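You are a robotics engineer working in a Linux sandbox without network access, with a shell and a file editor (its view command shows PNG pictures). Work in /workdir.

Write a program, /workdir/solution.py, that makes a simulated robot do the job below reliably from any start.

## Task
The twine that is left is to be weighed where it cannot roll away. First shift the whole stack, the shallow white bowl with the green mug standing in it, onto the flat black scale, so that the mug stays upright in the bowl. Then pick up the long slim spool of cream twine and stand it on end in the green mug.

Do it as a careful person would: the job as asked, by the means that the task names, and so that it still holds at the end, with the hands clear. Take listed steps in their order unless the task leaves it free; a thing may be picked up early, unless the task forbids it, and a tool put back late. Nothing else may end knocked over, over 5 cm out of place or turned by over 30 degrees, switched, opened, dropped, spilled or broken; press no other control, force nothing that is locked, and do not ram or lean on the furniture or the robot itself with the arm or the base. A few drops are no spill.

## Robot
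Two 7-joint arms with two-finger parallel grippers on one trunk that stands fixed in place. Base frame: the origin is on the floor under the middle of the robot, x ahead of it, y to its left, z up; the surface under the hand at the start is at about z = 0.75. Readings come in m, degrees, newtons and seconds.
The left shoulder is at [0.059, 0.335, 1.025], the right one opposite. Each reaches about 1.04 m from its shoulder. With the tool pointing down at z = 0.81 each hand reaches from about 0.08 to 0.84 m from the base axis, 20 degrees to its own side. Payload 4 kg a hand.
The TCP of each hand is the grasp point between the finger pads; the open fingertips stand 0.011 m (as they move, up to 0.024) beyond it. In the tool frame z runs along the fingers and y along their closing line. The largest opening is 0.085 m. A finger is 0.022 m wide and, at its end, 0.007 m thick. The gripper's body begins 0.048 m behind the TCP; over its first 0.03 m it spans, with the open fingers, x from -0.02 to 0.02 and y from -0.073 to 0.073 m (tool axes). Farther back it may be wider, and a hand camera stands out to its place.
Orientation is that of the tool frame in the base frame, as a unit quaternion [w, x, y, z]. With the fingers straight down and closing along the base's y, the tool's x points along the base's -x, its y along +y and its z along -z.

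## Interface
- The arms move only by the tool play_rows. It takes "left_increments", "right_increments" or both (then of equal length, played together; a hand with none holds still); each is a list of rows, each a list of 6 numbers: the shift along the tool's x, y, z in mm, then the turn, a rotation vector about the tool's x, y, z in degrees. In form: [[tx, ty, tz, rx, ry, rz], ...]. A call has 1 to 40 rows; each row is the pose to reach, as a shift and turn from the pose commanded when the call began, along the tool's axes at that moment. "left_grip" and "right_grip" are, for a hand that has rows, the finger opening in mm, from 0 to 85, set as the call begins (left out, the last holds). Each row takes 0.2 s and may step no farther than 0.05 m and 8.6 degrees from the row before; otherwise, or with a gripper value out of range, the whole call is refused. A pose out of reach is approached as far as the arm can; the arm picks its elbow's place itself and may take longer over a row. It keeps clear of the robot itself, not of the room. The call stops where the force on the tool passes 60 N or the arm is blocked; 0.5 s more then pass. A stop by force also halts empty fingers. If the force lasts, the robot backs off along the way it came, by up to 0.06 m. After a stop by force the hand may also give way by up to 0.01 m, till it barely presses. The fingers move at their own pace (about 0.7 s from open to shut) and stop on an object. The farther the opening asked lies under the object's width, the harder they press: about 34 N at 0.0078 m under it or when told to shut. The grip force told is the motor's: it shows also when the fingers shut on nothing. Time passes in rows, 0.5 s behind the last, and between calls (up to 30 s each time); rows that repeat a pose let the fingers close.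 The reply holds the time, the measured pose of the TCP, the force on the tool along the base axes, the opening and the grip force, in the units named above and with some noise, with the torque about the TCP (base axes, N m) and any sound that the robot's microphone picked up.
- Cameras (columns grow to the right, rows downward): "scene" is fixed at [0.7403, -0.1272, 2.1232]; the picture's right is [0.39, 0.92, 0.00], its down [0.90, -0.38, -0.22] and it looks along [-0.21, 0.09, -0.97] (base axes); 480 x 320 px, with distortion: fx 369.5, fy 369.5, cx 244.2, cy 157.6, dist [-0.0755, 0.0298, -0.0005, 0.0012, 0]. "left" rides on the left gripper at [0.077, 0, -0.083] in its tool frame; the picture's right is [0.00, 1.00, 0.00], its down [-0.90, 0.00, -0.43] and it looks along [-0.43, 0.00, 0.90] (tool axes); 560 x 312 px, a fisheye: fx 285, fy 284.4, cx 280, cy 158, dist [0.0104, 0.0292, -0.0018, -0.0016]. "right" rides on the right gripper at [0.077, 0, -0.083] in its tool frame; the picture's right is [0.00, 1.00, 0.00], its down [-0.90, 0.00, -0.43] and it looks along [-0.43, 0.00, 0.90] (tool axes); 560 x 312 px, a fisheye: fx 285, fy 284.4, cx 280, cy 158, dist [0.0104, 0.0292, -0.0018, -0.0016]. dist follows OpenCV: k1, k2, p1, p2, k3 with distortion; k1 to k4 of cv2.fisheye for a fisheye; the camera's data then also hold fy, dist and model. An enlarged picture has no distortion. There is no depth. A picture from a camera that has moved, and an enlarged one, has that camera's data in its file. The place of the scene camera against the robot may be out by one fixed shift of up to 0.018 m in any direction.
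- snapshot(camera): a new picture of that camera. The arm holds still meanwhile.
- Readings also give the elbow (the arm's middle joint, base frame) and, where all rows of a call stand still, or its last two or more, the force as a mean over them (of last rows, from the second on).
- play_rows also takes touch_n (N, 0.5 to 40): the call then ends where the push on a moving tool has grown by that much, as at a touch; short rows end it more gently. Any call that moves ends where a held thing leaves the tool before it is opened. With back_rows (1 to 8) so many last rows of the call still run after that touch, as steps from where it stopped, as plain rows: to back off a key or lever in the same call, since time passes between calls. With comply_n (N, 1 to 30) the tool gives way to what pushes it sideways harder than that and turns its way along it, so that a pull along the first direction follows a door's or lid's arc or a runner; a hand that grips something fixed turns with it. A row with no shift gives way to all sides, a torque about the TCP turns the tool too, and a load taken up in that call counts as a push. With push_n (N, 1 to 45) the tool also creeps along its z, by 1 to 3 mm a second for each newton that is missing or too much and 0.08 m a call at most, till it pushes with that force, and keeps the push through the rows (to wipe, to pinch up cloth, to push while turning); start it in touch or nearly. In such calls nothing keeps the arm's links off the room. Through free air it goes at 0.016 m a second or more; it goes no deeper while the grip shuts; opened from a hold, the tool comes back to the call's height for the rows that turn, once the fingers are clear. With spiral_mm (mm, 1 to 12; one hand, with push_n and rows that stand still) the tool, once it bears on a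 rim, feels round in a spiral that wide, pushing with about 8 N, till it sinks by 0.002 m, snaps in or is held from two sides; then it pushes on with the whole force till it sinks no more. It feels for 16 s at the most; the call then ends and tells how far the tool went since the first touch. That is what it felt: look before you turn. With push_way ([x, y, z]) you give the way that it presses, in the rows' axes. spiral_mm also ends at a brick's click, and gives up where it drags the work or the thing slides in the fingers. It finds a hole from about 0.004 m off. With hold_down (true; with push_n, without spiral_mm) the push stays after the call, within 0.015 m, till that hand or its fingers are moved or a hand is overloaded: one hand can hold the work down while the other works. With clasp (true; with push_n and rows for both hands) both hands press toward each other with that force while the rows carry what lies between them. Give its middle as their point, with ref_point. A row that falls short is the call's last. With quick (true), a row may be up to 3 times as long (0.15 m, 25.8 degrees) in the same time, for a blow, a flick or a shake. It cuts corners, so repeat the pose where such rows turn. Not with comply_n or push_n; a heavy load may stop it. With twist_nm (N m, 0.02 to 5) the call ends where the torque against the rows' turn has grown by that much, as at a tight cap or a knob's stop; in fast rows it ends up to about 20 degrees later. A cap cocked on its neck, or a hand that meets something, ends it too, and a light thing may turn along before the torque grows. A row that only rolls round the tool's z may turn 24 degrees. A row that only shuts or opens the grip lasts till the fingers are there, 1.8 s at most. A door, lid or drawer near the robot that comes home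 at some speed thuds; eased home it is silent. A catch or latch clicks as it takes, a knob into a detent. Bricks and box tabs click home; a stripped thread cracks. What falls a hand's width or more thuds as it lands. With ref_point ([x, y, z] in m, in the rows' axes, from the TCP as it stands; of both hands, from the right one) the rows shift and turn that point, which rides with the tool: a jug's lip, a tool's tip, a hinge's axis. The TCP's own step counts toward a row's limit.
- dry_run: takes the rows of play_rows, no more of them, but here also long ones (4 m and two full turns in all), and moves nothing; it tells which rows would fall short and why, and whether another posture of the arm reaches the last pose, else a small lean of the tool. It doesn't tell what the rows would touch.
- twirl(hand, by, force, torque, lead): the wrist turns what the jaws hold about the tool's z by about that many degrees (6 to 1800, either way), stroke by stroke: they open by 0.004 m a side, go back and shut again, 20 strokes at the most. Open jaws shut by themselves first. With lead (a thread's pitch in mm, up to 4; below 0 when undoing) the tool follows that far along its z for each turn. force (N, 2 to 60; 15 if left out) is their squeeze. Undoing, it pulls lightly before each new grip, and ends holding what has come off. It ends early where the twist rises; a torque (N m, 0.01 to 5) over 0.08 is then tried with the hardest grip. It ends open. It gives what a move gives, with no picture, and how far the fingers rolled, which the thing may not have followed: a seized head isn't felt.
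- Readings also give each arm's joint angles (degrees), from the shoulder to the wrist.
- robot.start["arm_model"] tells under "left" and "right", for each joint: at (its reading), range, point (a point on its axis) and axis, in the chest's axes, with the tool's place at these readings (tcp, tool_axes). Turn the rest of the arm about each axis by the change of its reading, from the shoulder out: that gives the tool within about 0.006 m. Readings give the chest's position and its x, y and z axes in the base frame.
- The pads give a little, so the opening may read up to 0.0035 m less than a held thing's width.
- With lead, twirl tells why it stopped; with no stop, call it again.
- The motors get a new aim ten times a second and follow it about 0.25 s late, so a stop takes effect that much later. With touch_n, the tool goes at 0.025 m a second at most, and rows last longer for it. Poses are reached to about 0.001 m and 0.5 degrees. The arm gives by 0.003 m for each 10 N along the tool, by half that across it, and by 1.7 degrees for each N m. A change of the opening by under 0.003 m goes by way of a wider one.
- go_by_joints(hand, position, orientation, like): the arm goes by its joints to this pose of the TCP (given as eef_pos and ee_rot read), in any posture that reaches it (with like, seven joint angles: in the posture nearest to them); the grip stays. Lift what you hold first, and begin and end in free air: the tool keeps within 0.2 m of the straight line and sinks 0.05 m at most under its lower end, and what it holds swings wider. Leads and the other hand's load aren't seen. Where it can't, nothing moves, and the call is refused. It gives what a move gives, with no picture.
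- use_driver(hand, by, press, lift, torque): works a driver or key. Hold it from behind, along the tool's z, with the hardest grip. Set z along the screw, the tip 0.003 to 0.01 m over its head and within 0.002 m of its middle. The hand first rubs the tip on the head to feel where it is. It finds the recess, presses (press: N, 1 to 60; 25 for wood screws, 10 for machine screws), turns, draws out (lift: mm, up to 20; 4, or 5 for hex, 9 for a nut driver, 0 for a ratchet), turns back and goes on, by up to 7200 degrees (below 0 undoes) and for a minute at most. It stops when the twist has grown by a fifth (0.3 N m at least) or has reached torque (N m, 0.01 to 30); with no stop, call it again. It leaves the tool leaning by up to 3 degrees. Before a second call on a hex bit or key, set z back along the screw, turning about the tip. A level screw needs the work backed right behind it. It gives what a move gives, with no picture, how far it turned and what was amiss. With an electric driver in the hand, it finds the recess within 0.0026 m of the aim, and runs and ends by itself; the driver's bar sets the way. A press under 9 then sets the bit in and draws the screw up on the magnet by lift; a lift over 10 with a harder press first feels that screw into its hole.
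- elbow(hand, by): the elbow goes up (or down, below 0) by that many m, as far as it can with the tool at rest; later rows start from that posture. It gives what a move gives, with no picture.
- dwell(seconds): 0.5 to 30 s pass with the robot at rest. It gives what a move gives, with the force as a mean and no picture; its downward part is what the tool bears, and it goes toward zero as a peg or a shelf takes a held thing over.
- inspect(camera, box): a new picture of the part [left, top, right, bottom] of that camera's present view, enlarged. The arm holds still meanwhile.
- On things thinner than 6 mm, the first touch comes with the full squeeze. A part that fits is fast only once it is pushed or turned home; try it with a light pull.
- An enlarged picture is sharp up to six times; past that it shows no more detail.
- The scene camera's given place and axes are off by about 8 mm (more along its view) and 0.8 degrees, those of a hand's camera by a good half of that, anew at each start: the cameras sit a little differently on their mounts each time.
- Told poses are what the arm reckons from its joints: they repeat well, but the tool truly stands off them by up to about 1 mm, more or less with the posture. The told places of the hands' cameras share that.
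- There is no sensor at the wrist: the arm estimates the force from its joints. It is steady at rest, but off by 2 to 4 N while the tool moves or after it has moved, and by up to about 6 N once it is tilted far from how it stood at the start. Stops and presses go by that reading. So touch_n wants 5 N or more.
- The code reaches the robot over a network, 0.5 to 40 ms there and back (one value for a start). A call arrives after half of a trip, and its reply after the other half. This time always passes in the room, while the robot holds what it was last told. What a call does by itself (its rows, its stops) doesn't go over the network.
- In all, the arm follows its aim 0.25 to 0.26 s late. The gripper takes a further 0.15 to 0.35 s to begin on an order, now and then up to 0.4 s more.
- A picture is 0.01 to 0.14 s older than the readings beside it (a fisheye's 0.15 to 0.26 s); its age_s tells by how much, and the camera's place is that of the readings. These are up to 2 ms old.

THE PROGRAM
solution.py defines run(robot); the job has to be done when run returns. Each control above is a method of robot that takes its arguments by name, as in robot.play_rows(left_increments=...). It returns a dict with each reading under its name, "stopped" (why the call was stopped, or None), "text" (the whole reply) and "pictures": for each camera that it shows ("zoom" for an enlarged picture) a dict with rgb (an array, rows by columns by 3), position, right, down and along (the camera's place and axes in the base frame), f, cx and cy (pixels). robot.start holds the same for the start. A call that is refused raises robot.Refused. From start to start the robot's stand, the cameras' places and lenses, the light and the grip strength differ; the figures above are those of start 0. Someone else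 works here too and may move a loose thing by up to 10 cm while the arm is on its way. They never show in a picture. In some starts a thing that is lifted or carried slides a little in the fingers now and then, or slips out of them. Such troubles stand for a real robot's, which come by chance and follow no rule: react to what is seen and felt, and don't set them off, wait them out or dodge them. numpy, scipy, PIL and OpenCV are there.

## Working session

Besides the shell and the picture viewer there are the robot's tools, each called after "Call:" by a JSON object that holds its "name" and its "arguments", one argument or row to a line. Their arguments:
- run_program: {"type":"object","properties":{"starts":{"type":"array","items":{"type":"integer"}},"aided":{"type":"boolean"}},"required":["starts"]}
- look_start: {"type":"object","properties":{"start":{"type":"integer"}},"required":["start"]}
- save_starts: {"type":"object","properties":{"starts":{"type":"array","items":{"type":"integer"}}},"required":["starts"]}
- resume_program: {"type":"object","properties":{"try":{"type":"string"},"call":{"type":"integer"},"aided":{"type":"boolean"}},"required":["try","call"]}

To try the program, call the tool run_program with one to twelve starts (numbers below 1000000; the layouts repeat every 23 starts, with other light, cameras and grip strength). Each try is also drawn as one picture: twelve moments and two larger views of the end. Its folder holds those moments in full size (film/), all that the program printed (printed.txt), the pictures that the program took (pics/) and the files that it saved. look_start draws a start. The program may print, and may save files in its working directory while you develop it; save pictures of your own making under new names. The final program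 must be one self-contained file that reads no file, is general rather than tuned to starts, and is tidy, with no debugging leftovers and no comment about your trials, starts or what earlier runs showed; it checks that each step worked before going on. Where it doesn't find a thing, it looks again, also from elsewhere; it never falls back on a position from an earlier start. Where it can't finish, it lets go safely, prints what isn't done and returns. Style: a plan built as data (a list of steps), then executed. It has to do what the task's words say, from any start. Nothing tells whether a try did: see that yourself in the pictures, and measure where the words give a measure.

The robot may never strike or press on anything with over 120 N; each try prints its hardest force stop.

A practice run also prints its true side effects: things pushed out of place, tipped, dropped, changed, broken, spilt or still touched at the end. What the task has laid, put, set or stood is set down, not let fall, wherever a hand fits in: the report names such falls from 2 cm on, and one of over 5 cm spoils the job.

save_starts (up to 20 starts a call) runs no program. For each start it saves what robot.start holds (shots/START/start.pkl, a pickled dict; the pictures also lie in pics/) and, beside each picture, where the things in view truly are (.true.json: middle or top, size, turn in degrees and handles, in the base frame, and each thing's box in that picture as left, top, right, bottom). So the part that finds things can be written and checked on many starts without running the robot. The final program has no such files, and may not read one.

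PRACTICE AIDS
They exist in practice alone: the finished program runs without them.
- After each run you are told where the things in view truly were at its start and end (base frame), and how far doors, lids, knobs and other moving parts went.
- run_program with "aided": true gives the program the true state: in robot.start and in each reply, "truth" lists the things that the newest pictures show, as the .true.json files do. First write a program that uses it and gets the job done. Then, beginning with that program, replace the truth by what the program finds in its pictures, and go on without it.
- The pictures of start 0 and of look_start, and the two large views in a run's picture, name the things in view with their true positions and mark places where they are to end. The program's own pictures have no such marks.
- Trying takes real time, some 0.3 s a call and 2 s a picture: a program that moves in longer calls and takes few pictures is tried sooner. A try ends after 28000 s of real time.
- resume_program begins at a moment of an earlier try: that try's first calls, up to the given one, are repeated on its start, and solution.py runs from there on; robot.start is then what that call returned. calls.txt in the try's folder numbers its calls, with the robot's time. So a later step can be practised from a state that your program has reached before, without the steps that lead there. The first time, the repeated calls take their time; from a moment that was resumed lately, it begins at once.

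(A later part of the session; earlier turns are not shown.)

Call:
{"name": "run_program", "arguments": {
  "starts": [4,5,7,8,10],
  "aided": true
}}

```text
start 4: the program ran to its end; ended at 330 s after 198 calls; force stops 0; side effects: none; picture: runs/015_start4/film.png
truly, at the start (base frame, m): bead dish middle [0.42, -0.2, 0.767], turned -90.0 degrees; cord scale pan top [0.418, 0.13, 0.768], turned -90.0 degrees; twine spool middle [0.836, -0.07, 0.77], turned 56.0 degrees; mug top [0.42, -0.2, 0.762], turned -90.0 degrees; mug middle [0.42, -0.218, 0.802], turned -90.0 degrees; cord scale middle [0.4, 0.13, 0.759], turned -90.0 degrees; cord scale tare button middle [0.314, 0.075, 0.769], slid to -0.0 (shut 0.0, open 0.002); green note middle [0.611, -0.121, 0.752], its own corners [[0.626, -0.089, 0.752], [0.579, -0.107, 0.752], [0.597, -0.154, 0.752], [0.644, -0.136, 0.752]], 100% lying open; knot guide leaflet middle [0.622, -0.09, 0.751], its own corners [[0.654, -0.034, 0.751], [0.58, -0.041, 0.752], [0.591, -0.145, 0.751], [0.664, -0.138, 0.751]], 100% lying open; lesson leaflet middle [0.634, -0.082, 0.752], its own corners [[0.662, -0.025, 0.752], [0.589, -0.036, 0.752], [0.606, -0.14, 0.752], [0.679, -0.128, 0.752]], 100% lying open; hanger cord middle [0.75, -0.171, 0.764]; mobile phone middle [0.715, -0.009, 0.756], turned -96.0 degrees
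truly, at the end (base frame, m): bead dish middle [0.42, 0.132, 0.785], turned -90.0 degrees; cord scale pan top [0.418, 0.13, 0.768], turned -90.0 degrees; twine spool middle [0.563, 0.042, 0.77], turned -76.0 degrees; mug top [0.42, 0.132, 0.78], turned -90.0 degrees; dial middle [0.62, 0.55, 0.798], turned to 0.0 degrees (shut 0.0, open 355.0); kitchen timer middle [0.62, 0.55, 0.767], turned -90.0 degrees; masking tape middle [0.61, 0.39, 0.762], turned -90.0 degrees
truly, parts that move: cord scale tare button slides from 0 (shut) to 2 (open) mm: -0 at the start, -0 to -0 on the way, -0 at the end; dial turns from 0 (shut) to 355 (open) degrees: 0 at the start, 0 to 0 on the way, 0 at the end; phone side button slides from 0 (shut) to 1 (open) mm: -0 at the start, -0 to -0 on the way, -0 at the end; row counter reset key slides from 0 (shut) to 2 (open) mm: -0 at the start, -0 to -0 on the way, -0 at the end
carry it to the mug: the spool has slipped out of the fingers
take the spool: neither hand can take the spool where it lies
take the spool: neither hand can take the spool where it lies
take the spool: neither hand can take the spool where it lies
take the spool: neither hand can take the spool where it lies
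take the spool: neither hand can take the spool where it lies
Not done: take the spool; carry it to the mug; aim it at the mug; stand it in the mug; check the spool in the mug; take the hands clear.

start 5: the program ran to its end; ended at 325 s after 182 calls; force stops 0; side effects: none; picture: runs/015_start5/film.png
truly, at the start (base frame, m): bead dish middle [0.42, -0.15, 0.767], turned -90.0 degrees; cord scale pan top [0.418, 0.18, 0.768], turned -90.0 degrees; twine spool middle [0.836, -0.02, 0.77], turned 56.0 degrees; mug top [0.42, -0.15, 0.762], turned -90.0 degrees; mug middle [0.42, -0.168, 0.802], turned -90.0 degrees; green note middle [0.611, -0.071, 0.752], its own corners [[0.626, -0.039, 0.752], [0.579, -0.057, 0.752], [0.597, -0.104, 0.752], [0.644, -0.086, 0.752]], 100% lying open; cord scale middle [0.4, 0.18, 0.759], turned -90.0 degrees; knot guide leaflet middle [0.622, -0.04, 0.751], its own corners [[0.654, 0.016, 0.751], [0.58, 0.009, 0.752], [0.591, -0.095, 0.751], [0.664, -0.088, 0.751]], 100% lying open; cord scale tare button middle [0.314, 0.125, 0.769], slid to -0.0 (shut 0.0, open 0.002); lesson leaflet middle [0.634, -0.032, 0.752], its own corners [[0.662, 0.025, 0.752], [0.589, 0.014, 0.752], [0.606, -0.09, 0.752], [0.679, -0.078, 0.752]], 100% lying open; hanger cord middle [0.75, -0.121, 0.764]; striped table runner middle [0.845, -0.26, 0.751], its own corners [[0.549, 0.24, 0.752], [0.549, -0.761, 0.751], [1.068, -0.759, 0.751], [1.088, 0.238, 0.751]], 100% lying open; hanger cord middle [0.809, -0.136, 0.766]; fringed wall hanging middle [0.8, -0.098, 0.76], turned -90.0 degrees; tassel middle [0.793, -0.073, 0.764], turned -90.0 degrees
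truly, at the end (base frame, m): bead dish middle [0.415, 0.179, 0.785], turned -90.0 degrees; cord scale pan top [0.418, 0.18, 0.768], turned -90.0 degrees; twine spool middle [0.418, 0.175, 0.856], turned 71.0 degrees; mug top [0.415, 0.178, 0.78], turned -91.0 degrees; dial middle [0.62, 0.6, 0.798], turned to 0.0 degrees (shut 0.0, open 355.0); masking tape middle [0.61, 0.44, 0.762], turned -90.0 degrees; kitchen timer middle [0.62, 0.6, 0.767], turned -90.0 degrees; plaited cord middle [0.429, 0.156, 0.844]; mug middle [0.415, 0.16, 0.82], turned -91.0 degrees; tape measure middle [0.72, 0.36, 0.783], turned -60.0 degrees
truly, parts that move: cord scale tare button slides from 0 (shut) to 2 (open) mm: -0 at the start, -0 to -0 on the way, -0 at the end; dial turns from 0 (shut) to 355 (open) degrees: 0 at the start, 0 to 0 on the way, 0 at the end; phone side button slides from 0 (shut) to 1 (open) mm: -0 at the start, -0 to -0 on the way, -0 at the end; row counter reset key slides from 0 (shut) to 2 (open) mm: -0 at the start, -0 to -0 on the way, -0 at the end
carry it to the mug: the spool has slipped out of the fingers
take the spool: the spool lay awkwardly and has been laid anew
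Done: the stack is on the scale and the spool stands in the mug.

start 7: the program ran to its end; ended at 274 s after 150 calls; force stops 0; side effects: none; picture: runs/015_start7/film.png
truly, at the start (base frame, m): bead dish middle [0.42, -0.2, 0.767], turned -90.0 degrees; cord scale pan top [0.418, 0.13, 0.768], turned -90.0 degrees; twine spool middle [0.836, -0.07, 0.77], turned 56.0 degrees; mug top [0.42, -0.2, 0.762], turned -90.0 degrees; mug middle [0.42, -0.218, 0.802], turned -90.0 degrees; cord scale middle [0.4, 0.13, 0.759], turned -90.0 degrees; cord scale tare button middle [0.314, 0.075, 0.769], slid to -0.0 (shut 0.0, open 0.002); green note middle [0.611, -0.121, 0.752], its own corners [[0.626, -0.089, 0.752], [0.579, -0.107, 0.752], [0.597, -0.154, 0.752], [0.644, -0.136, 0.752]], 100% lying open; knot guide leaflet middle [0.622, -0.09, 0.751], its own corners [[0.654, -0.034, 0.751], [0.58, -0.041, 0.752], [0.591, -0.145, 0.751], [0.664, -0.138, 0.751]], 100% lying open; lesson leaflet middle [0.634, -0.082, 0.752], its own corners [[0.662, -0.025, 0.752], [0.589, -0.036, 0.752], [0.606, -0.14, 0.752], [0.679, -0.128, 0.752]], 100% lying open; mobile phone middle [0.715, -0.009, 0.756], turned -96.0 degrees; hanger cord middle [0.75, -0.171, 0.764]
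truly, at the end (base frame, m): bead dish middle [0.415, 0.13, 0.785], turned -92.0 degrees; cord scale pan top [0.418, 0.13, 0.768], turned -90.0 degrees; twine spool middle [0.414, 0.122, 0.856], turned -82.0 degrees; mug top [0.413, 0.131, 0.78], turned -86.0 degrees; dial middle [0.62, 0.55, 0.798], turned to 0.0 degrees (shut 0.0, open 355.0); kitchen timer middle [0.62, 0.55, 0.767], turned -90.0 degrees; masking tape middle [0.61, 0.39, 0.762], turned -90.0 degrees
truly, parts that move: cord scale tare button slides from 0 (shut) to 2 (open) mm: -0 at the start, -0 to -0 on the way, -0 at the end; dial turns from 0 (shut) to 355 (open) degrees: 0 at the start, 0 to 0 on the way, 0 at the end; phone side button slides from 0 (shut) to 1 (open) mm: -0 at the start, -0 to -0 on the way, -0 at the end; row counter reset key slides from 0 (shut) to 2 (open) mm: -0 at the start, -0 to -0 on the way, -0 at the end
carry it to the mug: the spool has slipped out of the fingers
Done: the stack is on the scale and the spool stands in the mug.

start 8: the program ran to its end; ended at 205 s after 112 calls; force stops 0; side effects: none; picture: runs/015_start8/film.png
truly, at the start (base frame, m): bead dish middle [0.42, -0.15, 0.767], turned -90.0 degrees; cord scale pan top [0.418, 0.18, 0.768], turned -90.0 degrees; twine spool middle [0.836, -0.02, 0.77], turned 56.0 degrees; mug top [0.42, -0.15, 0.762], turned -90.0 degrees; mug middle [0.42, -0.168, 0.802], turned -90.0 degrees; cord scale middle [0.4, 0.18, 0.759], turned -90.0 degrees; cord scale tare button middle [0.314, 0.125, 0.769], slid to -0.0 (shut 0.0, open 0.002); green note middle [0.611, -0.071, 0.752], its own corners [[0.626, -0.039, 0.752], [0.579, -0.057, 0.752], [0.597, -0.104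, 0.752], [0.644, -0.086, 0.752]], 100% lying open; knot guide leaflet middle [0.622, -0.04, 0.751], its own corners [[0.654, 0.016, 0.751], [0.58, 0.009, 0.752], [0.591, -0.095, 0.751], [0.664, -0.088, 0.751]], 100% lying open; lesson leaflet middle [0.634, -0.032, 0.752], its own corners [[0.662, 0.025, 0.752], [0.589, 0.014, 0.752], [0.606, -0.09, 0.752], [0.679, -0.078, 0.752]], 100% lying open; hanger cord middle [0.75, -0.121, 0.764]
truly, at the end (base frame, m): bead dish middle [0.415, 0.179, 0.785], turned -90.0 degrees; cord scale pan top [0.418, 0.18, 0.768], turned -90.0 degrees; twine spool middle [0.407, 0.169, 0.855], turned 45.0 degrees; mug top [0.415, 0.178, 0.78], turned -91.0 degrees; dial middle [0.62, 0.6, 0.798], turned to 0.0 degrees (shut 0.0, open 355.0); masking tape middle [0.61, 0.44, 0.762], turned -90.0 degrees; kitchen timer middle [0.62, 0.6, 0.767], turned -90.0 degrees; plaited cord middle [0.433, 0.179, 0.828]; mug middle [0.415, 0.16, 0.82], turned -91.0 degrees; tape measure middle [0.72, 0.36, 0.783], turned -60.0 degrees
truly, parts that move: cord scale tare button slides from 0 (shut) to 2 (open) mm: -0 at the start, -0 to -0 on the way, -0 at the end; dial turns from 0 (shut) to 355 (open) degrees: 0 at the start, 0 to 0 on the way, 0 at the end; phone side button slides from 0 (shut) to 1 (open) mm: -0 at the start, -0 to -0 on the way, -0 at the end; row counter reset key slides from 0 (shut) to 2 (open) mm: -0 at the start, -0 to -0 on the way, -0 at the end
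Done: the stack is on the scale and the spool stands in the mug.

start 10: the program ran to its end; ended at 195 s after 123 calls; force stops 0; side effects: none; picture: runs/015_start10/film.png
truly, at the start (base frame, m): bead dish middle [0.42, -0.2, 0.767], turned -90.0 degrees; cord scale pan top [0.418, 0.13, 0.768], turned -90.0 degrees; twine spool middle [0.836, -0.07, 0.77], turned 56.0 degrees; mug top [0.42, -0.2, 0.762], turned -90.0 degrees; mug middle [0.42, -0.218, 0.802], turned -90.0 degrees; cord scale middle [0.4, 0.13, 0.759], turned -90.0 degrees; cord scale tare button middle [0.314, 0.075, 0.769], slid to -0.0 (shut 0.0, open 0.002); green note middle [0.611, -0.121, 0.752], its own corners [[0.626, -0.089, 0.752], [0.579, -0.107, 0.752], [0.597, -0.154, 0.752], [0.644, -0.136, 0.752]], 100% lying open; knot guide leaflet middle [0.622, -0.09, 0.751], its own corners [[0.654, -0.034, 0.751], [0.58, -0.041, 0.752], [0.591, -0.145, 0.751], [0.664, -0.138, 0.751]], 100% lying open; lesson leaflet middle [0.634, -0.082, 0.752], its own corners [[0.662, -0.025, 0.752], [0.589, -0.036, 0.752], [0.606, -0.14, 0.752], [0.679, -0.128, 0.752]], 100% lying open; mobile phone middle [0.715, -0.009, 0.756], turned -96.0 degrees; tape measure middle [0.72, 0.31, 0.783], turned -60.0 degrees; masking tape middle [0.61, 0.39, 0.762], turned -90.0 degrees
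truly, at the end (base frame, m): bead dish middle [0.42, -0.2, 0.767], turned -90.0 degrees; cord scale pan top [0.418, 0.13, 0.768], turned -90.0 degrees; twine spool middle [0.836, -0.07, 0.77], turned 56.0 degrees; mug top [0.42, -0.2, 0.762], turned -90.0 degrees; dial middle [0.62, 0.55, 0.798], turned to 0.0 degrees (shut 0.0, open 355.0); kitchen timer middle [0.62, 0.55, 0.767], turned -90.0 degrees; masking tape middle [0.61, 0.39, 0.762], turned -90.0 degrees; mug middle [0.42, -0.218, 0.802], turned -90.0 degrees
truly, parts that move: cord scale tare button slides from 0 (shut) to 2 (open) mm: -0 at the start, -0 to -0 on the way, -0 at the end; dial turns from 0 (shut) to 355 (open) degrees: 0 at the start, 0 to 0 on the way, 0 at the end; phone side button slides from 0 (shut) to 1 (open) mm: -0 at the start, -0 to -0 on the way, -0 at the end; row counter reset key slides from 0 (shut) to 2 (open) mm: -0 at the start, -0 to -0 on the way, -0 at the end
```

```bash
cd /workdir && awk 'length>100{print FILENAME": "FNR}' src/*.py; wc -l src/*.py; cat dev/build.sh; cat src/a_head.py; cat src/b_see.py
```

```text
src/d_job.py: 262
  161 src/a_head.py
  300 src/b_see.py
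  182 src/c_rig.py
  493 src/d_job.py
 1136 total
#!/bin/bash
# build.sh [extra files]: joins src/*.py (and extras) into solution.py
cd /workdir; cat src/*.py "$@" > solution.py
"""Shift the bowl and mug onto the scale, then stand the spool of twine in the mug.

Two hands carry the bowl by its rim, so that it stays level. One hand stands the spool
in the mug while the other watches from the side. Everything is found with the hand
cameras. Lengths are in metres and angles in degrees, in the robot's base frame.
"""
import itertools
from collections import namedtuple

import cv2
import numpy as np
from scipy.optimize import least_squares
from scipy.spatial.distance import cdist
from scipy.spatial.transform import Rotation

UP = np.array([0.0, 0.0, 1.0])
HANDS = ("left", "right")
TABLE_Z = 0.75

# Sizes of the things. The mug's heights count from the foot of the bowl it stands in.
BOWL_RADIUS, BOWL_HEIGHT, BOWL_FLARE = 0.0835, 0.033, 33.0
MUG_RADIUS, MUG_BORE, MUG_TOP, MUG_FLOOR = 0.039, 0.037, 0.100, 0.012
SCALE_LENGTH, SCALE_WIDTH, SCALE_HEIGHT = 0.22, 0.17, 0.018
PAN_FROM_MIDDLE, DISPLAY_FROM_MIDDLE = 0.018, 0.086
SPOOL_LENGTH, SPOOL_RADIUS = 0.151, 0.019

# A hand's camera: its place in the tool frame and how far it leans toward the fingers.
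CAMERA_PLACE, CAMERA_LEAN = np.array([0.077, 0.0, -0.083]), 25.5

# Points on the outside of a hand with open fingers, in the tool frame.
HAND_OUTLINE = np.array([CAMERA_PLACE * 1.2] + [
    [0.0, side * half_width, -behind] for side in (-1, 0, 1) for half_width, behind
    in ((0.045, -0.01), (0.075, 0.04), (0.075, 0.09), (0.06, 0.15), (0.05, 0.22), (0.05, 0.3))])

# The wrist lies this far behind the TCP and is at ease at these distances from the shoulder.
WRIST_BEHIND, WRIST_RANGE = 0.31, (0.28, 0.725)

BRISK, STEADY, GENTLE = 0.18, 0.08, 0.025   # top speeds of the tool, m/s
FREE_Z = 1.0                                # a TCP this high is above everything on the table
RIM_OPENING, SPOOL_OPENING, WIDE_OPEN = 26, 64, 85   # mm
CARRY_HEIGHT = 2 * SCALE_HEIGHT             # of the bowl's foot over the table
GRIP_FROM_MIDDLE = 0.052                    # where the spool is held; the rest goes in the mug

# Views of the stack for truing a camera: distance, roll and slant.
TRUING_VIEWS = [(0.37, -85, 0), (0.28, 95, 0), (0.32, 0, 20), (0.42, 40, 0), (0.33, -45, 10)]

# The bearings along which the hands look at the mug, each from its own side.
WATCH_BEARINGS = {"left": -130.0, "right": 100.0}

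# The bearings from the mug on which a hand may be when it stands the spool.
STANDING_BEARINGS = {"left": (45, 25, 60, 75, 0, -35), "right": (-40, -60, -80, -20)}

# Parts of the table to look at, one after the other, when a thing is sought.
NEAR_SPOTS = [np.array([0.45, y, TABLE_Z]) for y in (0.0, 0.3, -0.3)]
FAR_SPOTS = [np.array([0.77, y, TABLE_Z]) for y in (0.0, 0.25, -0.25)]

Pose = namedtuple("Pose", "place axes")
Ring = namedtuple("Ring", "centre radius score")
Stack = namedtuple("Stack", "foot mouth handle")
Scale = namedtuple("Scale", "centre bearing score")
Spool = namedtuple("Spool", "centre axis score")


class Trouble(Exception):
    """A step has not worked."""


# ---------------------------------------------------------------- geometry

def heading(degrees):
    """The level unit vector (or vectors) at that angle from the base's x."""
    angle = np.radians(degrees)
    return np.stack([np.cos(angle), np.sin(angle), np.zeros_like(angle)], -1)


def bearing(vector):
    return float(np.degrees(np.arctan2(vector[1], vector[0])))


def wrap(degrees):
    return (degrees + 180.0) % 360.0 - 180.0


def unit(vector):
    return vector / np.linalg.norm(vector, axis=-1, keepdims=True)


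def level_gap(a, b):
    return float(np.hypot(a[0] - b[0], a[1] - b[1]))


def angle_between(a, b):
    return float(np.degrees(np.arccos(np.clip(unit(a) @ unit(b), -1, 1))))


def at_height(place, z):
    return np.array([place[0], place[1], z])


def turn(rotation_vector):
    return Rotation.from_rotvec(rotation_vector, degrees=True).as_matrix()


def turn_vector(matrix):
    return Rotation.from_matrix(matrix).as_rotvec(degrees=True)


def swing_onto(a, b):
    """The smallest turn that takes the direction a to b."""
    axis = np.cross(a, b)
    return turn(axis / (np.linalg.norm(axis) + 1e-12) * angle_between(a, b))


def pitched(direction, pitch):
    """Tool axes: the fingers pitched from straight down toward a bearing, on the camera's side."""
    ahead, angle = heading(direction), np.radians(pitch)
    x = ahead * np.cos(angle) + UP * np.sin(angle)
    z = ahead * np.sin(angle) - UP * np.cos(angle)
    return np.column_stack([x, np.cross(z, x), z])


def shifted(pose, shift):
    return Pose(pose.place + shift, pose.axes)


def backed(pose, distance):
    return shifted(pose, -distance * pose.axes[:, 2])


def outline(poses):
    """Points on the outside of a hand in each of these poses."""
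    return np.concatenate([place + HAND_OUTLINE @ axes.T for place, axes in poses])


def between(start, end, share, long_way=False):
    """A pose on the way from start to end, swung about the vertical and tilted evenly."""
    change = end.axes @ start.axes.T
    quaternion = Rotation.from_matrix(change).as_quat()
    swing = wrap(2 * np.degrees(np.arctan2(quaternion[2], quaternion[3])))
    tilt = turn_vector(turn(-swing * UP) @ change)
    if long_way:
        swing -= np.copysign(360.0, swing)
    return Pose(start.place + share * (end.place - start.place),
                turn(share * swing * UP) @ turn(share * tilt) @ start.axes)


def looking_pose(target, direction, slant, distance):
    """The camera sees the target clear of the fingers, along a line slanted toward a bearing."""
    axes = pitched(direction, slant + CAMERA_LEAN - 8)
    camera = target - distance * pitched(direction, slant)[:, 2]
    return Pose(camera - axes @ CAMERA_PLACE, axes)


def rim_pose(foot, direction):
    """The fingers astride the bowl's wall at that bearing, the camera away from the robot."""
    z = pitched(direction, -BOWL_FLARE)[:, 2]
    x = heading(direction + 90)
    x = x * np.copysign(1.0, x[0])
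    rim = foot + UP * BOWL_HEIGHT + heading(direction) * (BOWL_RADIUS - 0.0025)
    return backed(Pose(rim, np.column_stack([x, np.cross(z, x), z])), 0.002)


# ---------------------------------------------------------------- seeing

class View:
    """A hand camera's picture, corrected for how the camera really sits on its mount."""

    def __init__(self, picture, tool_axes=np.eye(3), mount=np.zeros(6)):
        self.rgb = np.asarray(picture["rgb"], np.float32)
        self.tool_axes = tool_axes
        self.place = np.array(picture["position"]) + tool_axes @ mount[:3]
        told = np.array([picture["right"], picture["down"], picture["along"]]).T
        self.axes = turn(tool_axes @ mount[3:]) @ told
        self.focal = picture["f"], picture.get("fy", picture["f"])
        self.middle = picture["cx"], picture["cy"]
        self.fisheye = picture["dist"] if picture.get("model") == "fisheye" else None

    def project(self, points):
        """The columns and rows at which these points show."""
        local = (points - self.place).astype(np.float32) @ self.axes.astype(np.float32)
        x, y, z = local[..., 0], local[..., 1], local[..., 2]
        if self.fisheye is None:
            gain = 1 / np.maximum(z, 1e-3)
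        else:
            off_axis = np.hypot(x, y) + 1e-9
            angle = np.arctan2(off_axis, z)
            gain = angle * np.polyval([*self.fisheye[::-1], 1], angle ** 2) / off_axis
        return (np.float32(x * gain * self.focal[0] + self.middle[0]),
                np.float32(y * gain * self.focal[1] + self.middle[1]))

    def sample(self, image, points):
        """The image's values at a 2-D array of points; NaN outside the picture."""
        return cv2.remap(image, *self.project(points), cv2.INTER_LINEAR, borderValue=[np.nan] * 4)

    def pixels_per_metre(self, place):
        return self.focal[0] / np.linalg.norm(place - self.place)

    def colours(self):
        return cv2.split(cv2.GaussianBlur(self.rgb, (0, 0), 0.8))

    def whiteness(self):
        return np.log(np.minimum.reduce(self.colours()) + 15)

    def greenness(self):
        red, green, blue = self.colours()
        return (green - np.maximum(red, blue)) / (green + 15)

    def brownness(self):
        red, _, blue = self.colours()
        return np.log((red + 10) / (blue + 10))


def grid_search(score, start, spans, steps, rounds):
    """The best parameters on a grid about the start, refined round by round, and their score.

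    score takes rows of parameters and how coarse the grid still is (1 at first).
    """
    best, spans, steps = (np.array(v, float) for v in (start, spans, steps))
    for coarseness in 0.5 ** np.arange(rounds):
        counts = np.round(spans / steps).astype(int)
        ticks = [np.arange(-n, n + 1) for n in counts]
        grid = np.stack(np.meshgrid(*ticks, indexing="ij"), -1).reshape(-1, len(best))
        trials = best + grid * steps
        scores = np.concatenate([score(trials[i:i + 2000], coarseness)
                                 for i in range(0, len(trials), 2000)])
        best = trials[np.argmax(scores)]
        spans, steps = np.minimum(spans, steps * 1.5), steps / 2
    return best, float(scores.max())


def edge_score(view, image, points, outward, gap, contrast):
    """For each row of outline points, the share along which the image falls off outward."""
    fall = view.sample(image, points - gap * outward) - view.sample(image, points + gap * outward)
    return np.nan_to_num(np.tanh(fall / contrast)).mean(1)


def find_ring(view, image, contrast, near, radius, span):
    """The level ring of about that radius, at the height of near, that edges a bright disc."""
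    def score(trials, coarseness):
        outward = heading(np.linspace(0, 360, 32 if coarseness == 1 else 120, endpoint=False))
        centres = np.column_stack([trials[:, :2], np.full(len(trials), near[2])])
        points = centres[:, None] + trials[:, 2, None, None] * outward
        gap = max(step * coarseness, 1.2 / view.pixels_per_metre(near))
        return edge_score(view, image, points, outward, gap, contrast)

    step = min(radius / 14, span / 3)
    rough, _ = grid_search(score, [*near[:2], radius],
                           [span, span, step], [step, step, step / 2], 2)
    (x, y, radius), best = grid_search(lambda trials, c: score(trials, c / 2), rough,
                                       [step, step, step], [step / 2, step / 2, step / 4], 4)
    return Ring(np.array([x, y, near[2]]), radius, best)


def find_bowl_rim(view, foot, span):
    return find_ring(view, view.whiteness(), 0.5, foot + UP * BOWL_HEIGHT, BOWL_RADIUS, span)


def find_mug_rim(view, foot, span):
    """The mug's mouth shows as a white disc in a green ring."""
    return find_ring(view, -view.greenness(), 0.12, foot + UP * MUG_TOP, MUG_BORE, span)


def find_rims(view, foot, span):
    """The bowl's rim and the rim of the mug in it, or None if either does not show."""
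    bowl = find_bowl_rim(view, foot, span)
    mug = find_mug_rim(view, at_height(bowl.centre, foot[2]), 0.03)
    return (bowl, mug) if bowl.score > 0.4 and mug.score > 0.2 else None


def find_mug_wall(view, mouth, span):
    """The mug seen from the side: green between its two flanks and below its near rim."""
    toward = bearing(view.place - mouth)
    flanks = np.repeat(heading(toward + np.array([-83.0, 83.0])), 10, 0)
    depths = np.tile(np.linspace(0.1, 0.6, 10), 2)[:, None] * MUG_TOP * UP
    lip = heading(toward + np.linspace(-65, 65, 14))
    points = np.vstack([flanks * MUG_RADIUS - depths, lip * MUG_BORE])
    outward = np.vstack([flanks, unit(UP - lip)])
    greenness = view.greenness()

    def score(trials, coarseness):
        centres = np.column_stack([trials, np.full(len(trials), mouth[2])])
        gap = max(0.006 * coarseness, 0.003)
        return edge_score(view, greenness, centres[:, None] + points, outward, gap, 0.15)

    centre, best = grid_search(score, mouth[:2], [span, span], [0.005, 0.005], 4)
    return Ring(at_height(centre, mouth[2]), MUG_RADIUS, best)


def fit_mount(sightings):
    """The camera's shift and turn on its mount with which its sightings of both rims agree.

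    Also gives the worst disagreement that is left.
    """
    def errors(guess):
        for view, rims in sightings:
            for ring, radius, centre in zip(rims, (BOWL_RADIUS, MUG_BORE), guess[6:].reshape(2, 2)):
                ray = turn(view.tool_axes @ guess[3:6]) @ (ring.centre - view.place)
                seen = view.place + view.tool_axes @ guess[:3] + ray * radius / ring.radius
                error = seen - at_height(centre, ring.centre[2])
                # The ring's size tells its distance, but more roughly than its place its bearing.
                yield error - unit(ray) * (error @ unit(ray)) * (1 - radius / 0.3)

    def residuals(guess):
        return np.concatenate([*np.divide(list(errors(guess)), 0.0006),
                               guess[:3] / 0.003, guess[3:6] / 0.35])

    start = np.concatenate([np.zeros(6), *(ring.centre[:2] for ring in sightings[0][1])])
    best = least_squares(residuals, start, x_scale="jac").x
    return best[:6], float(np.abs(list(errors(best))).max())


def mug_patch(view):
    """The largest green patch in the picture."""
    count, labels, stats, _ = cv2.connectedComponentsWithStats(np.uint8(view.greenness() > 0.2))
    return labels == 1 + np.argmax(stats[1:, cv2.CC_STAT_AREA]) if count > 1 else labels > 0


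def overlap(first, second):
    return (first & second).sum() / max((first | second).sum(), 1)


def find_handle(view, mug):
    """The bearing of the mug's handle, seen from above."""
    angles = np.arange(0.0, 360.0, 2.0)
    radii = MUG_RADIUS + np.linspace(0.014, 0.030, 6)
    points = mug - UP * 0.015 + heading(angles)[:, None] * radii[:, None]
    green = np.clip(np.nan_to_num(view.sample(view.greenness(), points)).mean(1), 0, None)
    return bearing(green ** 4 @ heading(angles))


def scale_outline(count):
    """Points and outward normals along the scale's straight edges, in its own axes."""
    run = np.linspace(-0.85, 0.85, count)[:, None]
    half = np.array([SCALE_LENGTH, SCALE_WIDTH]) / 2
    normals = np.array([[1, 0], [0, 1], [-1, 0], [0, -1]])
    points = np.concatenate([(normal + run * normal[::-1]) * half for normal in normals])
    return points, np.repeat(normals, count, 0)


def find_scale(views, near, span, direction=0.0, swing=90.0, hidden=None):
    """The grey rectangle of the scale's size that these views show best against the table.

    hidden gives for a view the mask of what is known to stand in front of the table.
    """
    images = [view.brownness() for view in views]
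    if hidden:
        images = [np.where(hidden(view), np.nan, image) for view, image in zip(views, images)]

    def score(trials, coarseness):
        flat, normals = scale_outline(8 if coarseness == 1 else 24)
        axes = np.stack([heading(trials[:, 2]), heading(trials[:, 2] + 90)], 1)
        centres = np.column_stack([trials[:, :2], np.full(len(trials), TABLE_Z + SCALE_HEIGHT)])
        outline, gap = centres[:, None] + flat @ axes, max(0.012 * coarseness, 0.004)
        inside = centres[:, None] + 0.75 * flat @ axes
        return np.mean([edge_score(view, image, outline, -normals @ axes, gap, 0.4)
                        - (view.sample(image, inside) > 0.5).mean(1)
                        for view, image in zip(views, images)], 0)

    (x, y, direction), best = grid_search(score, [*near[:2], direction], [span, span, swing],
                                          [0.012, 0.012, 7.5], 5)
    return Scale(np.array([x, y, TABLE_Z + SCALE_HEIGHT]), direction, best)


def stack_mask(view, foot):
    """Where the stack and the fingers that hold it show in this view."""
    mask = np.zeros(view.rgb.shape[:2], np.uint8)
    mask[int(0.65 * len(mask)):] = 1
    circle = heading(np.arange(0, 360, 15.0))
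    for radius, height in ((BOWL_RADIUS, BOWL_HEIGHT), (MUG_RADIUS, MUG_TOP)):
        solid = np.vstack([foot + circle * radius * 0.8, foot + UP * height + circle * radius])
        hull = cv2.convexHull(np.column_stack(view.project(solid)).astype(np.int32))
        cv2.fillConvexPoly(mask, hull, 1)
    return cv2.dilate(mask, np.ones((15, 15), np.uint8)) > 0


def facing_pan(view, scale):
    """The same scale, its bearing pointing from the greenish display toward the pan."""
    along, across = heading(scale.bearing), heading(scale.bearing + 90)
    patch = (np.linspace(-0.006, 0.006, 5)[:, None, None] * along
             + np.linspace(-0.025, 0.025, 15)[:, None] * across)
    greenness = view.greenness()
    ahead, behind = (np.nanmean(view.sample(greenness, scale.centre + patch + along * reach))
                     for reach in (DISPLAY_FROM_MIDDLE, -DISPLAY_FROM_MIDDLE))
    return scale._replace(bearing=wrap(scale.bearing + 180 * (ahead > behind)))


def winding_field(view, place):
    """How strongly and which way (as doubled angles) the picture is ribbed like cream twine."""
    size = view.pixels_per_metre(place)

    def blur(image, metres):
        return cv2.GaussianBlur(image, (0, 0), max(metres * size, 0.7))

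    grey = blur(np.log(view.rgb.mean(2) + 15), 0.0004)
    slope = cv2.Scharr(grey, cv2.CV_32F, 1, 0) + 1j * cv2.Scharr(grey, cv2.CV_32F, 0, 1)
    slope /= np.hypot(np.abs(slope), 0.015 * 32000 / size)
    # A lone edge slopes one way only, ribs slope both ways: take the local mean out.
    slope -= blur(slope.real, 0.0014) + 1j * blur(slope.imag, 0.0014)
    red, green, blue = cv2.split(blur(view.rgb, 0.002))
    tint = np.maximum(2 * np.abs(red - green), np.abs(green - blue)) / (green + 15)
    ribs = slope ** 2 * np.clip((0.6 - tint) / 0.2, 0, 1)
    return blur(np.dstack([ribs.real, ribs.imag]).astype(np.float32), 0.0015)


def winding_score(view, field, centres, axes, first=-0.5, last=0.5):
    """How much more ribbed a spool at each place is than what lies round it.

    Only the part from first to last counts (in spool lengths from its middle).
    """
    across = unit(np.cross(axes, centres - view.place))
    frames = np.stack([axes * SPOOL_LENGTH, across * SPOOL_RADIUS,
                       np.cross(axes, across) * SPOOL_RADIUS], 1)

    def ribbing(lengthwise, sideways):
        s, t = (grid.ravel() for grid in np.meshgrid(lengthwise, sideways))
        bulge = np.sqrt(np.clip(1 - t * t, 0, None))
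        points = centres[:, None] + np.column_stack([s, t, bulge]) @ frames
        wound = np.column_stack([0 * s, bulge + (bulge == 0), -t * (bulge > 0)]) @ frames
        (u0, v0), (u1, v1) = view.project(points), view.project(points + 0.1 * wound)
        doubled = 2 * np.arctan2(v1 - v0, u1 - u0)
        ribs = np.nan_to_num(view.sample(field, points))
        return np.tanh(-(ribs[..., 0] * np.cos(doubled) + ribs[..., 1] * np.sin(doubled)) / 0.25)

    body, width = np.linspace(first + 0.02, last - 0.02, 25), np.linspace(-0.8, 0.8, 5)
    ends = [end * (1 + reach) for end in (first, last) if abs(end) == 0.5 for reach in (0.06, 0.12)]
    around = np.hstack([ribbing(body, [-1.15, 1.15]), ribbing(ends, width)])
    return ribbing(body, width).mean(1) - 0.5 * around.mean(1)


def find_lying_spool(view, near, span):
    """The spool on its side on the table."""
    near = at_height(near, TABLE_Z + SPOOL_RADIUS)
    field = winding_field(view, near)

    def score(trials, _):
        centres = np.column_stack([trials[:, :2], np.full(len(trials), near[2])])
        return winding_score(view, field, centres, heading(trials[:, 2]))

    (x, y, direction), best = grid_search(score, [*near[:2], 0], [span, span, 90],
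                                          [0.008, 0.008, 10], 5)
    return Spool(np.array([x, y, near[2]]), heading(direction), best)


def refit_spool(views, guess, shifts, tilts, part):
    """The spool near a guess: shifted by up to each of shifts, its axis bent by up to tilts."""
    fields = [winding_field(view, guess.centre) for view in views]
    pivot = SPOOL_LENGTH * np.mean(part)

    def placed(trials):
        axes = unit(guess.axis + trials[..., len(shifts):] @ tilts)
        centres = guess.centre + trials[..., :len(shifts)] @ shifts + pivot * (guess.axis - axes)
        return centres, axes

    def score(trials, _):
        return np.mean([winding_score(view, field, *placed(trials), *part)
                        for view, field in zip(views, fields)], 0)

    ones = np.ones(len(shifts) + len(tilts))
    best, best_score = grid_search(score, 0 * ones, ones, ones / 4, 4)
    return Spool(*placed(best), best_score)
```

```bash
cd /workdir && cat src/c_rig.py
```

```text
# ---------------------------------------------------------------- moving

class Rig:
    """The two arms and their cameras, worked by poses in the base frame."""

    def __init__(self, robot):
        self.robot, self.state = robot, robot.start
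        self.mounts = {hand: np.zeros(6) for hand in HANDS}
        self.start_poses = {hand: self.pose(hand) for hand in HANDS}
        chest, axes = np.array(self.state["chest position"]), np.array(self.state["chest axes"])
        self.shoulders = {hand: chest + np.array(self.state["arm_model"][hand]["point"][1]) @ axes
                          for hand in HANDS}

    def pose(self, hand):
        w, x, y, z = self.state[f"{hand}_ee_rot"]
        axes = Rotation.from_quat([x, y, z, w]).as_matrix()
        return Pose(np.array(self.state[f"{hand}_eef_pos"]), axes)

    def holds(self, hand, least, most):
        """Whether the fingers press on something of a width between these."""
        return (least < self.state[f"{hand}_width"] < most
                and self.state[f"{hand}_finger_force"] > 8)

    def facing(self, hand, place):
        return bearing(place - self.shoulders[hand])

    def at_ease(self, hand, poses):
        wrists = np.array([backed(pose, WRIST_BEHIND).place for pose in poses])
        reaches = np.linalg.norm(wrists - self.shoulders[hand], axis=1)
        return WRIST_RANGE[0] < reaches.min() and reaches.max() < WRIST_RANGE[1]

    def rows(self, paths):
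        """Each hand's list of poses as the rows that play_rows takes."""
        rows = {}
        for hand, poses in paths.items():
            place, axes = self.pose(hand)
            rows[f"{hand}_increments"] = [
                [*map(float, 1000 * (pose.place - place) @ axes),
                 *map(float, turn_vector(axes.T @ pose.axes))] for pose in poses]
        return rows

    def path(self, hand, route):
        """Close-set poses along a route, from where the hand is."""
        shares = np.linspace(0, 1, min(12, 40 // len(route)) + 1)[1:]
        return [between(start, end, share)
                for start, end in zip([self.pose(hand), *route], route) for share in shares]

    def can_follow(self, routes):
        """Whether the hands reach every pose on their routes."""
        rows = self.rows({hand: self.path(hand, route) for hand, route in routes.items()})
        try:
            return "fall short" not in self.robot.dry_run(**rows)["text"]
        except self.robot.Refused:
            return False

    def keeps_apart(self, hand, poses):
        return cdist(outline(poses), outline([self.pose(other(hand))])).min() > 0.06

    def move(self, goals, speed=BRISK, grip=None, touch=None):
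        """Ease the hands to their goals together; tell whether they got there."""
        starts = {hand: self.pose(hand) for hand in goals}
        seconds = max(max(np.linalg.norm(goal.place - starts[hand].place) / speed,
                          np.linalg.norm(turn_vector(goal.axes.T @ starts[hand].axes)) / 35)
                      for hand, goal in goals.items())
        shares = np.linspace(0, 1, int(np.clip(1.5 * seconds / 0.2, 2, 38)) + 2)[1:]
        shares = np.append(shares ** 2 * (3 - 2 * shares), 1.0)
        options = self.rows({hand: [between(starts[hand], goal, share) for share in shares]
                             for hand, goal in goals.items()})
        if grip is not None:
            options.update({f"{hand}_grip": grip for hand in goals})
        if touch is not None:
            options["touch_n"] = touch
        self.state = self.robot.play_rows(**options)
        return all(self.is_at(hand, goal) for hand, goal in goals.items())

    def is_at(self, hand, goal):
        pose = self.pose(hand)
        return (np.linalg.norm(pose.place - goal.place) < 0.004
                and np.linalg.norm(turn_vector(pose.axes.T @ goal.axes)) < 2.5)

    def set_grip(self, hands, opening):
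        options = {f"{hand}_increments": [[0.0] * 6] * 6 for hand in hands}
        options.update({f"{hand}_grip": opening for hand in hands})
        self.state = self.robot.play_rows(**options)

    def lower(self, hands, expected, touch):
        """Go down until what is held bears on something; tell how much sooner than expected."""
        goals = {hand: shifted(self.pose(hand), -UP * (expected + 0.007)) for hand in hands}
        heights = [self.pose(hands[0]).place[2]]
        for extra in (0, 2, 4):
            self.move(goals, GENTLE, touch=touch + extra)
            heights.append(self.pose(hands[0]).place[2])
            early = expected - (heights[0] - heights[-1])
            if early < 0.004 or (extra and heights[-2] - heights[-1] < 0.003):
                break
        return early

    def rise(self, hands):
        """Take the hands up into free air, first along their fingers if they are among things."""
        deep = [hand for hand in hands if self.pose(hand).place[2] < TABLE_Z + 0.15]
        if deep:
            self.move({hand: backed(self.pose(hand), 0.1) for hand in deep}, STEADY)
        low = {hand: self.pose(hand) for hand in hands if self.pose(hand).place[2] < FREE_Z - 0.02}
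        if low:
            self.move({hand: Pose(at_height(place, FREE_Z), axes)
                       for hand, (place, axes) in low.items()})

    def go_by_joints(self, hand, pose):
        """Go there with the joints in the middle of their ranges; tell whether the arm could."""
        x, y, z, w = map(float, Rotation.from_matrix(pose.axes).as_quat())
        facing = self.facing(hand, pose.place)
        like = [(-facing if hand == "left" else facing) - 25, 30, -35, 85, 0, 60,
                float(np.clip(wrap(facing - bearing(pose.axes[:, 1]) - 90), -150, 150))]
        try:
            self.state = self.robot.go_by_joints(hand=hand, position=pose.place.tolist(),
                                                 orientation=[w, x, y, z], like=like)
        except self.robot.Refused:
            return False
        return True

    def fly(self, hand, choices, grip):
        """Take an empty hand through free air to the first of these poses that it reaches."""
        self.rise([hand])
        if np.abs(self.state[f"{hand}_joint angles"])[[0, 2, 4]].max() > 110:
            self.go_by_joints(hand, self.pose(hand))
        choices = [pose for pose in choices
                   if self.at_ease(hand, [pose]) and self.keeps_apart(hand, [pose])]
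        for pose in choices:
            round_about = between(self.pose(hand), pose, 0.5, long_way=True)
            for route in ([pose], [round_about, pose]):
                if (self.keeps_apart(hand, self.path(hand, route))
                        and self.can_follow({hand: route})
                        and all(self.move({hand: leg}, grip=grip) for leg in route)):
                    return
        for pose in choices:
            if self.go_by_joints(hand, pose) and self.move({hand: pose}, grip=grip):
                return
        raise Trouble(f"the {hand} hand cannot get where it has to be")

    def park(self, hand):
        """Take a hand up and out to its own side."""
        place = self.shoulders[hand] * [1, 1.4, 1] + [0.4, 0, 0.1]
        if level_gap(self.pose(hand).place, place) > 0.02:
            self.fly(hand, [Pose(place, pitched(0.0, 0))], WIDE_OPEN)

    def hover_over(self, hand, target, distance, roll=0.0, slant=0.0):
        """Bring a hand's camera over the target, leaned or rolled if the reach calls for it."""
        self.park(other(hand))
        direction = self.facing(hand, target) + roll
        self.fly(hand, [looking_pose(target, direction + swing, slant + lean, distance)
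                        for lean in (0, 15, 30, -15) for swing in (0, 25, -25)], WIDE_OPEN)

    def watch(self, hand, target):
        """Bring a hand's camera to where it sees the target from the side."""
        choices = []
        for swing, slant in itertools.product((0, -15, 15, -30, 30), (55, 45)):
            direction = WATCH_BEARINGS[hand] + swing
            choices += [looking_pose(target, direction + 180, -slant, 0.36),
                        looking_pose(target, direction, slant, 0.36)]
        self.fly(hand, choices, WIDE_OPEN)

    def look(self, hand):
        picture = self.robot.snapshot(camera=hand)["pictures"][hand]
        return View(picture, self.pose(hand).axes, self.mounts[hand])

    def zoom(self, hand, target, radius):
        """An enlarged view of all that lies within the radius of the target."""
        pose, start = self.pose(hand), self.start_poses[hand]
        whole = View(self.robot.start["pictures"][hand])
        target = start.place + start.axes @ pose.axes.T @ (target - pose.place)
        size = np.array(whole.rgb.shape[1::-1])
        half = int(min(radius * whole.pixels_per_metre(target), size.min() / 2))
        middle = np.clip(whole.project(target), half, size - half).astype(int)
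        box = [int(edge) for edge in (*(middle - half), *(middle + half))]
        picture = self.robot.inspect(camera=hand, box=box)["pictures"]["zoom"]
        return View(picture, pose.axes, self.mounts[hand])


def other(hand):
    return HANDS[1 - HANDS.index(hand)]
```

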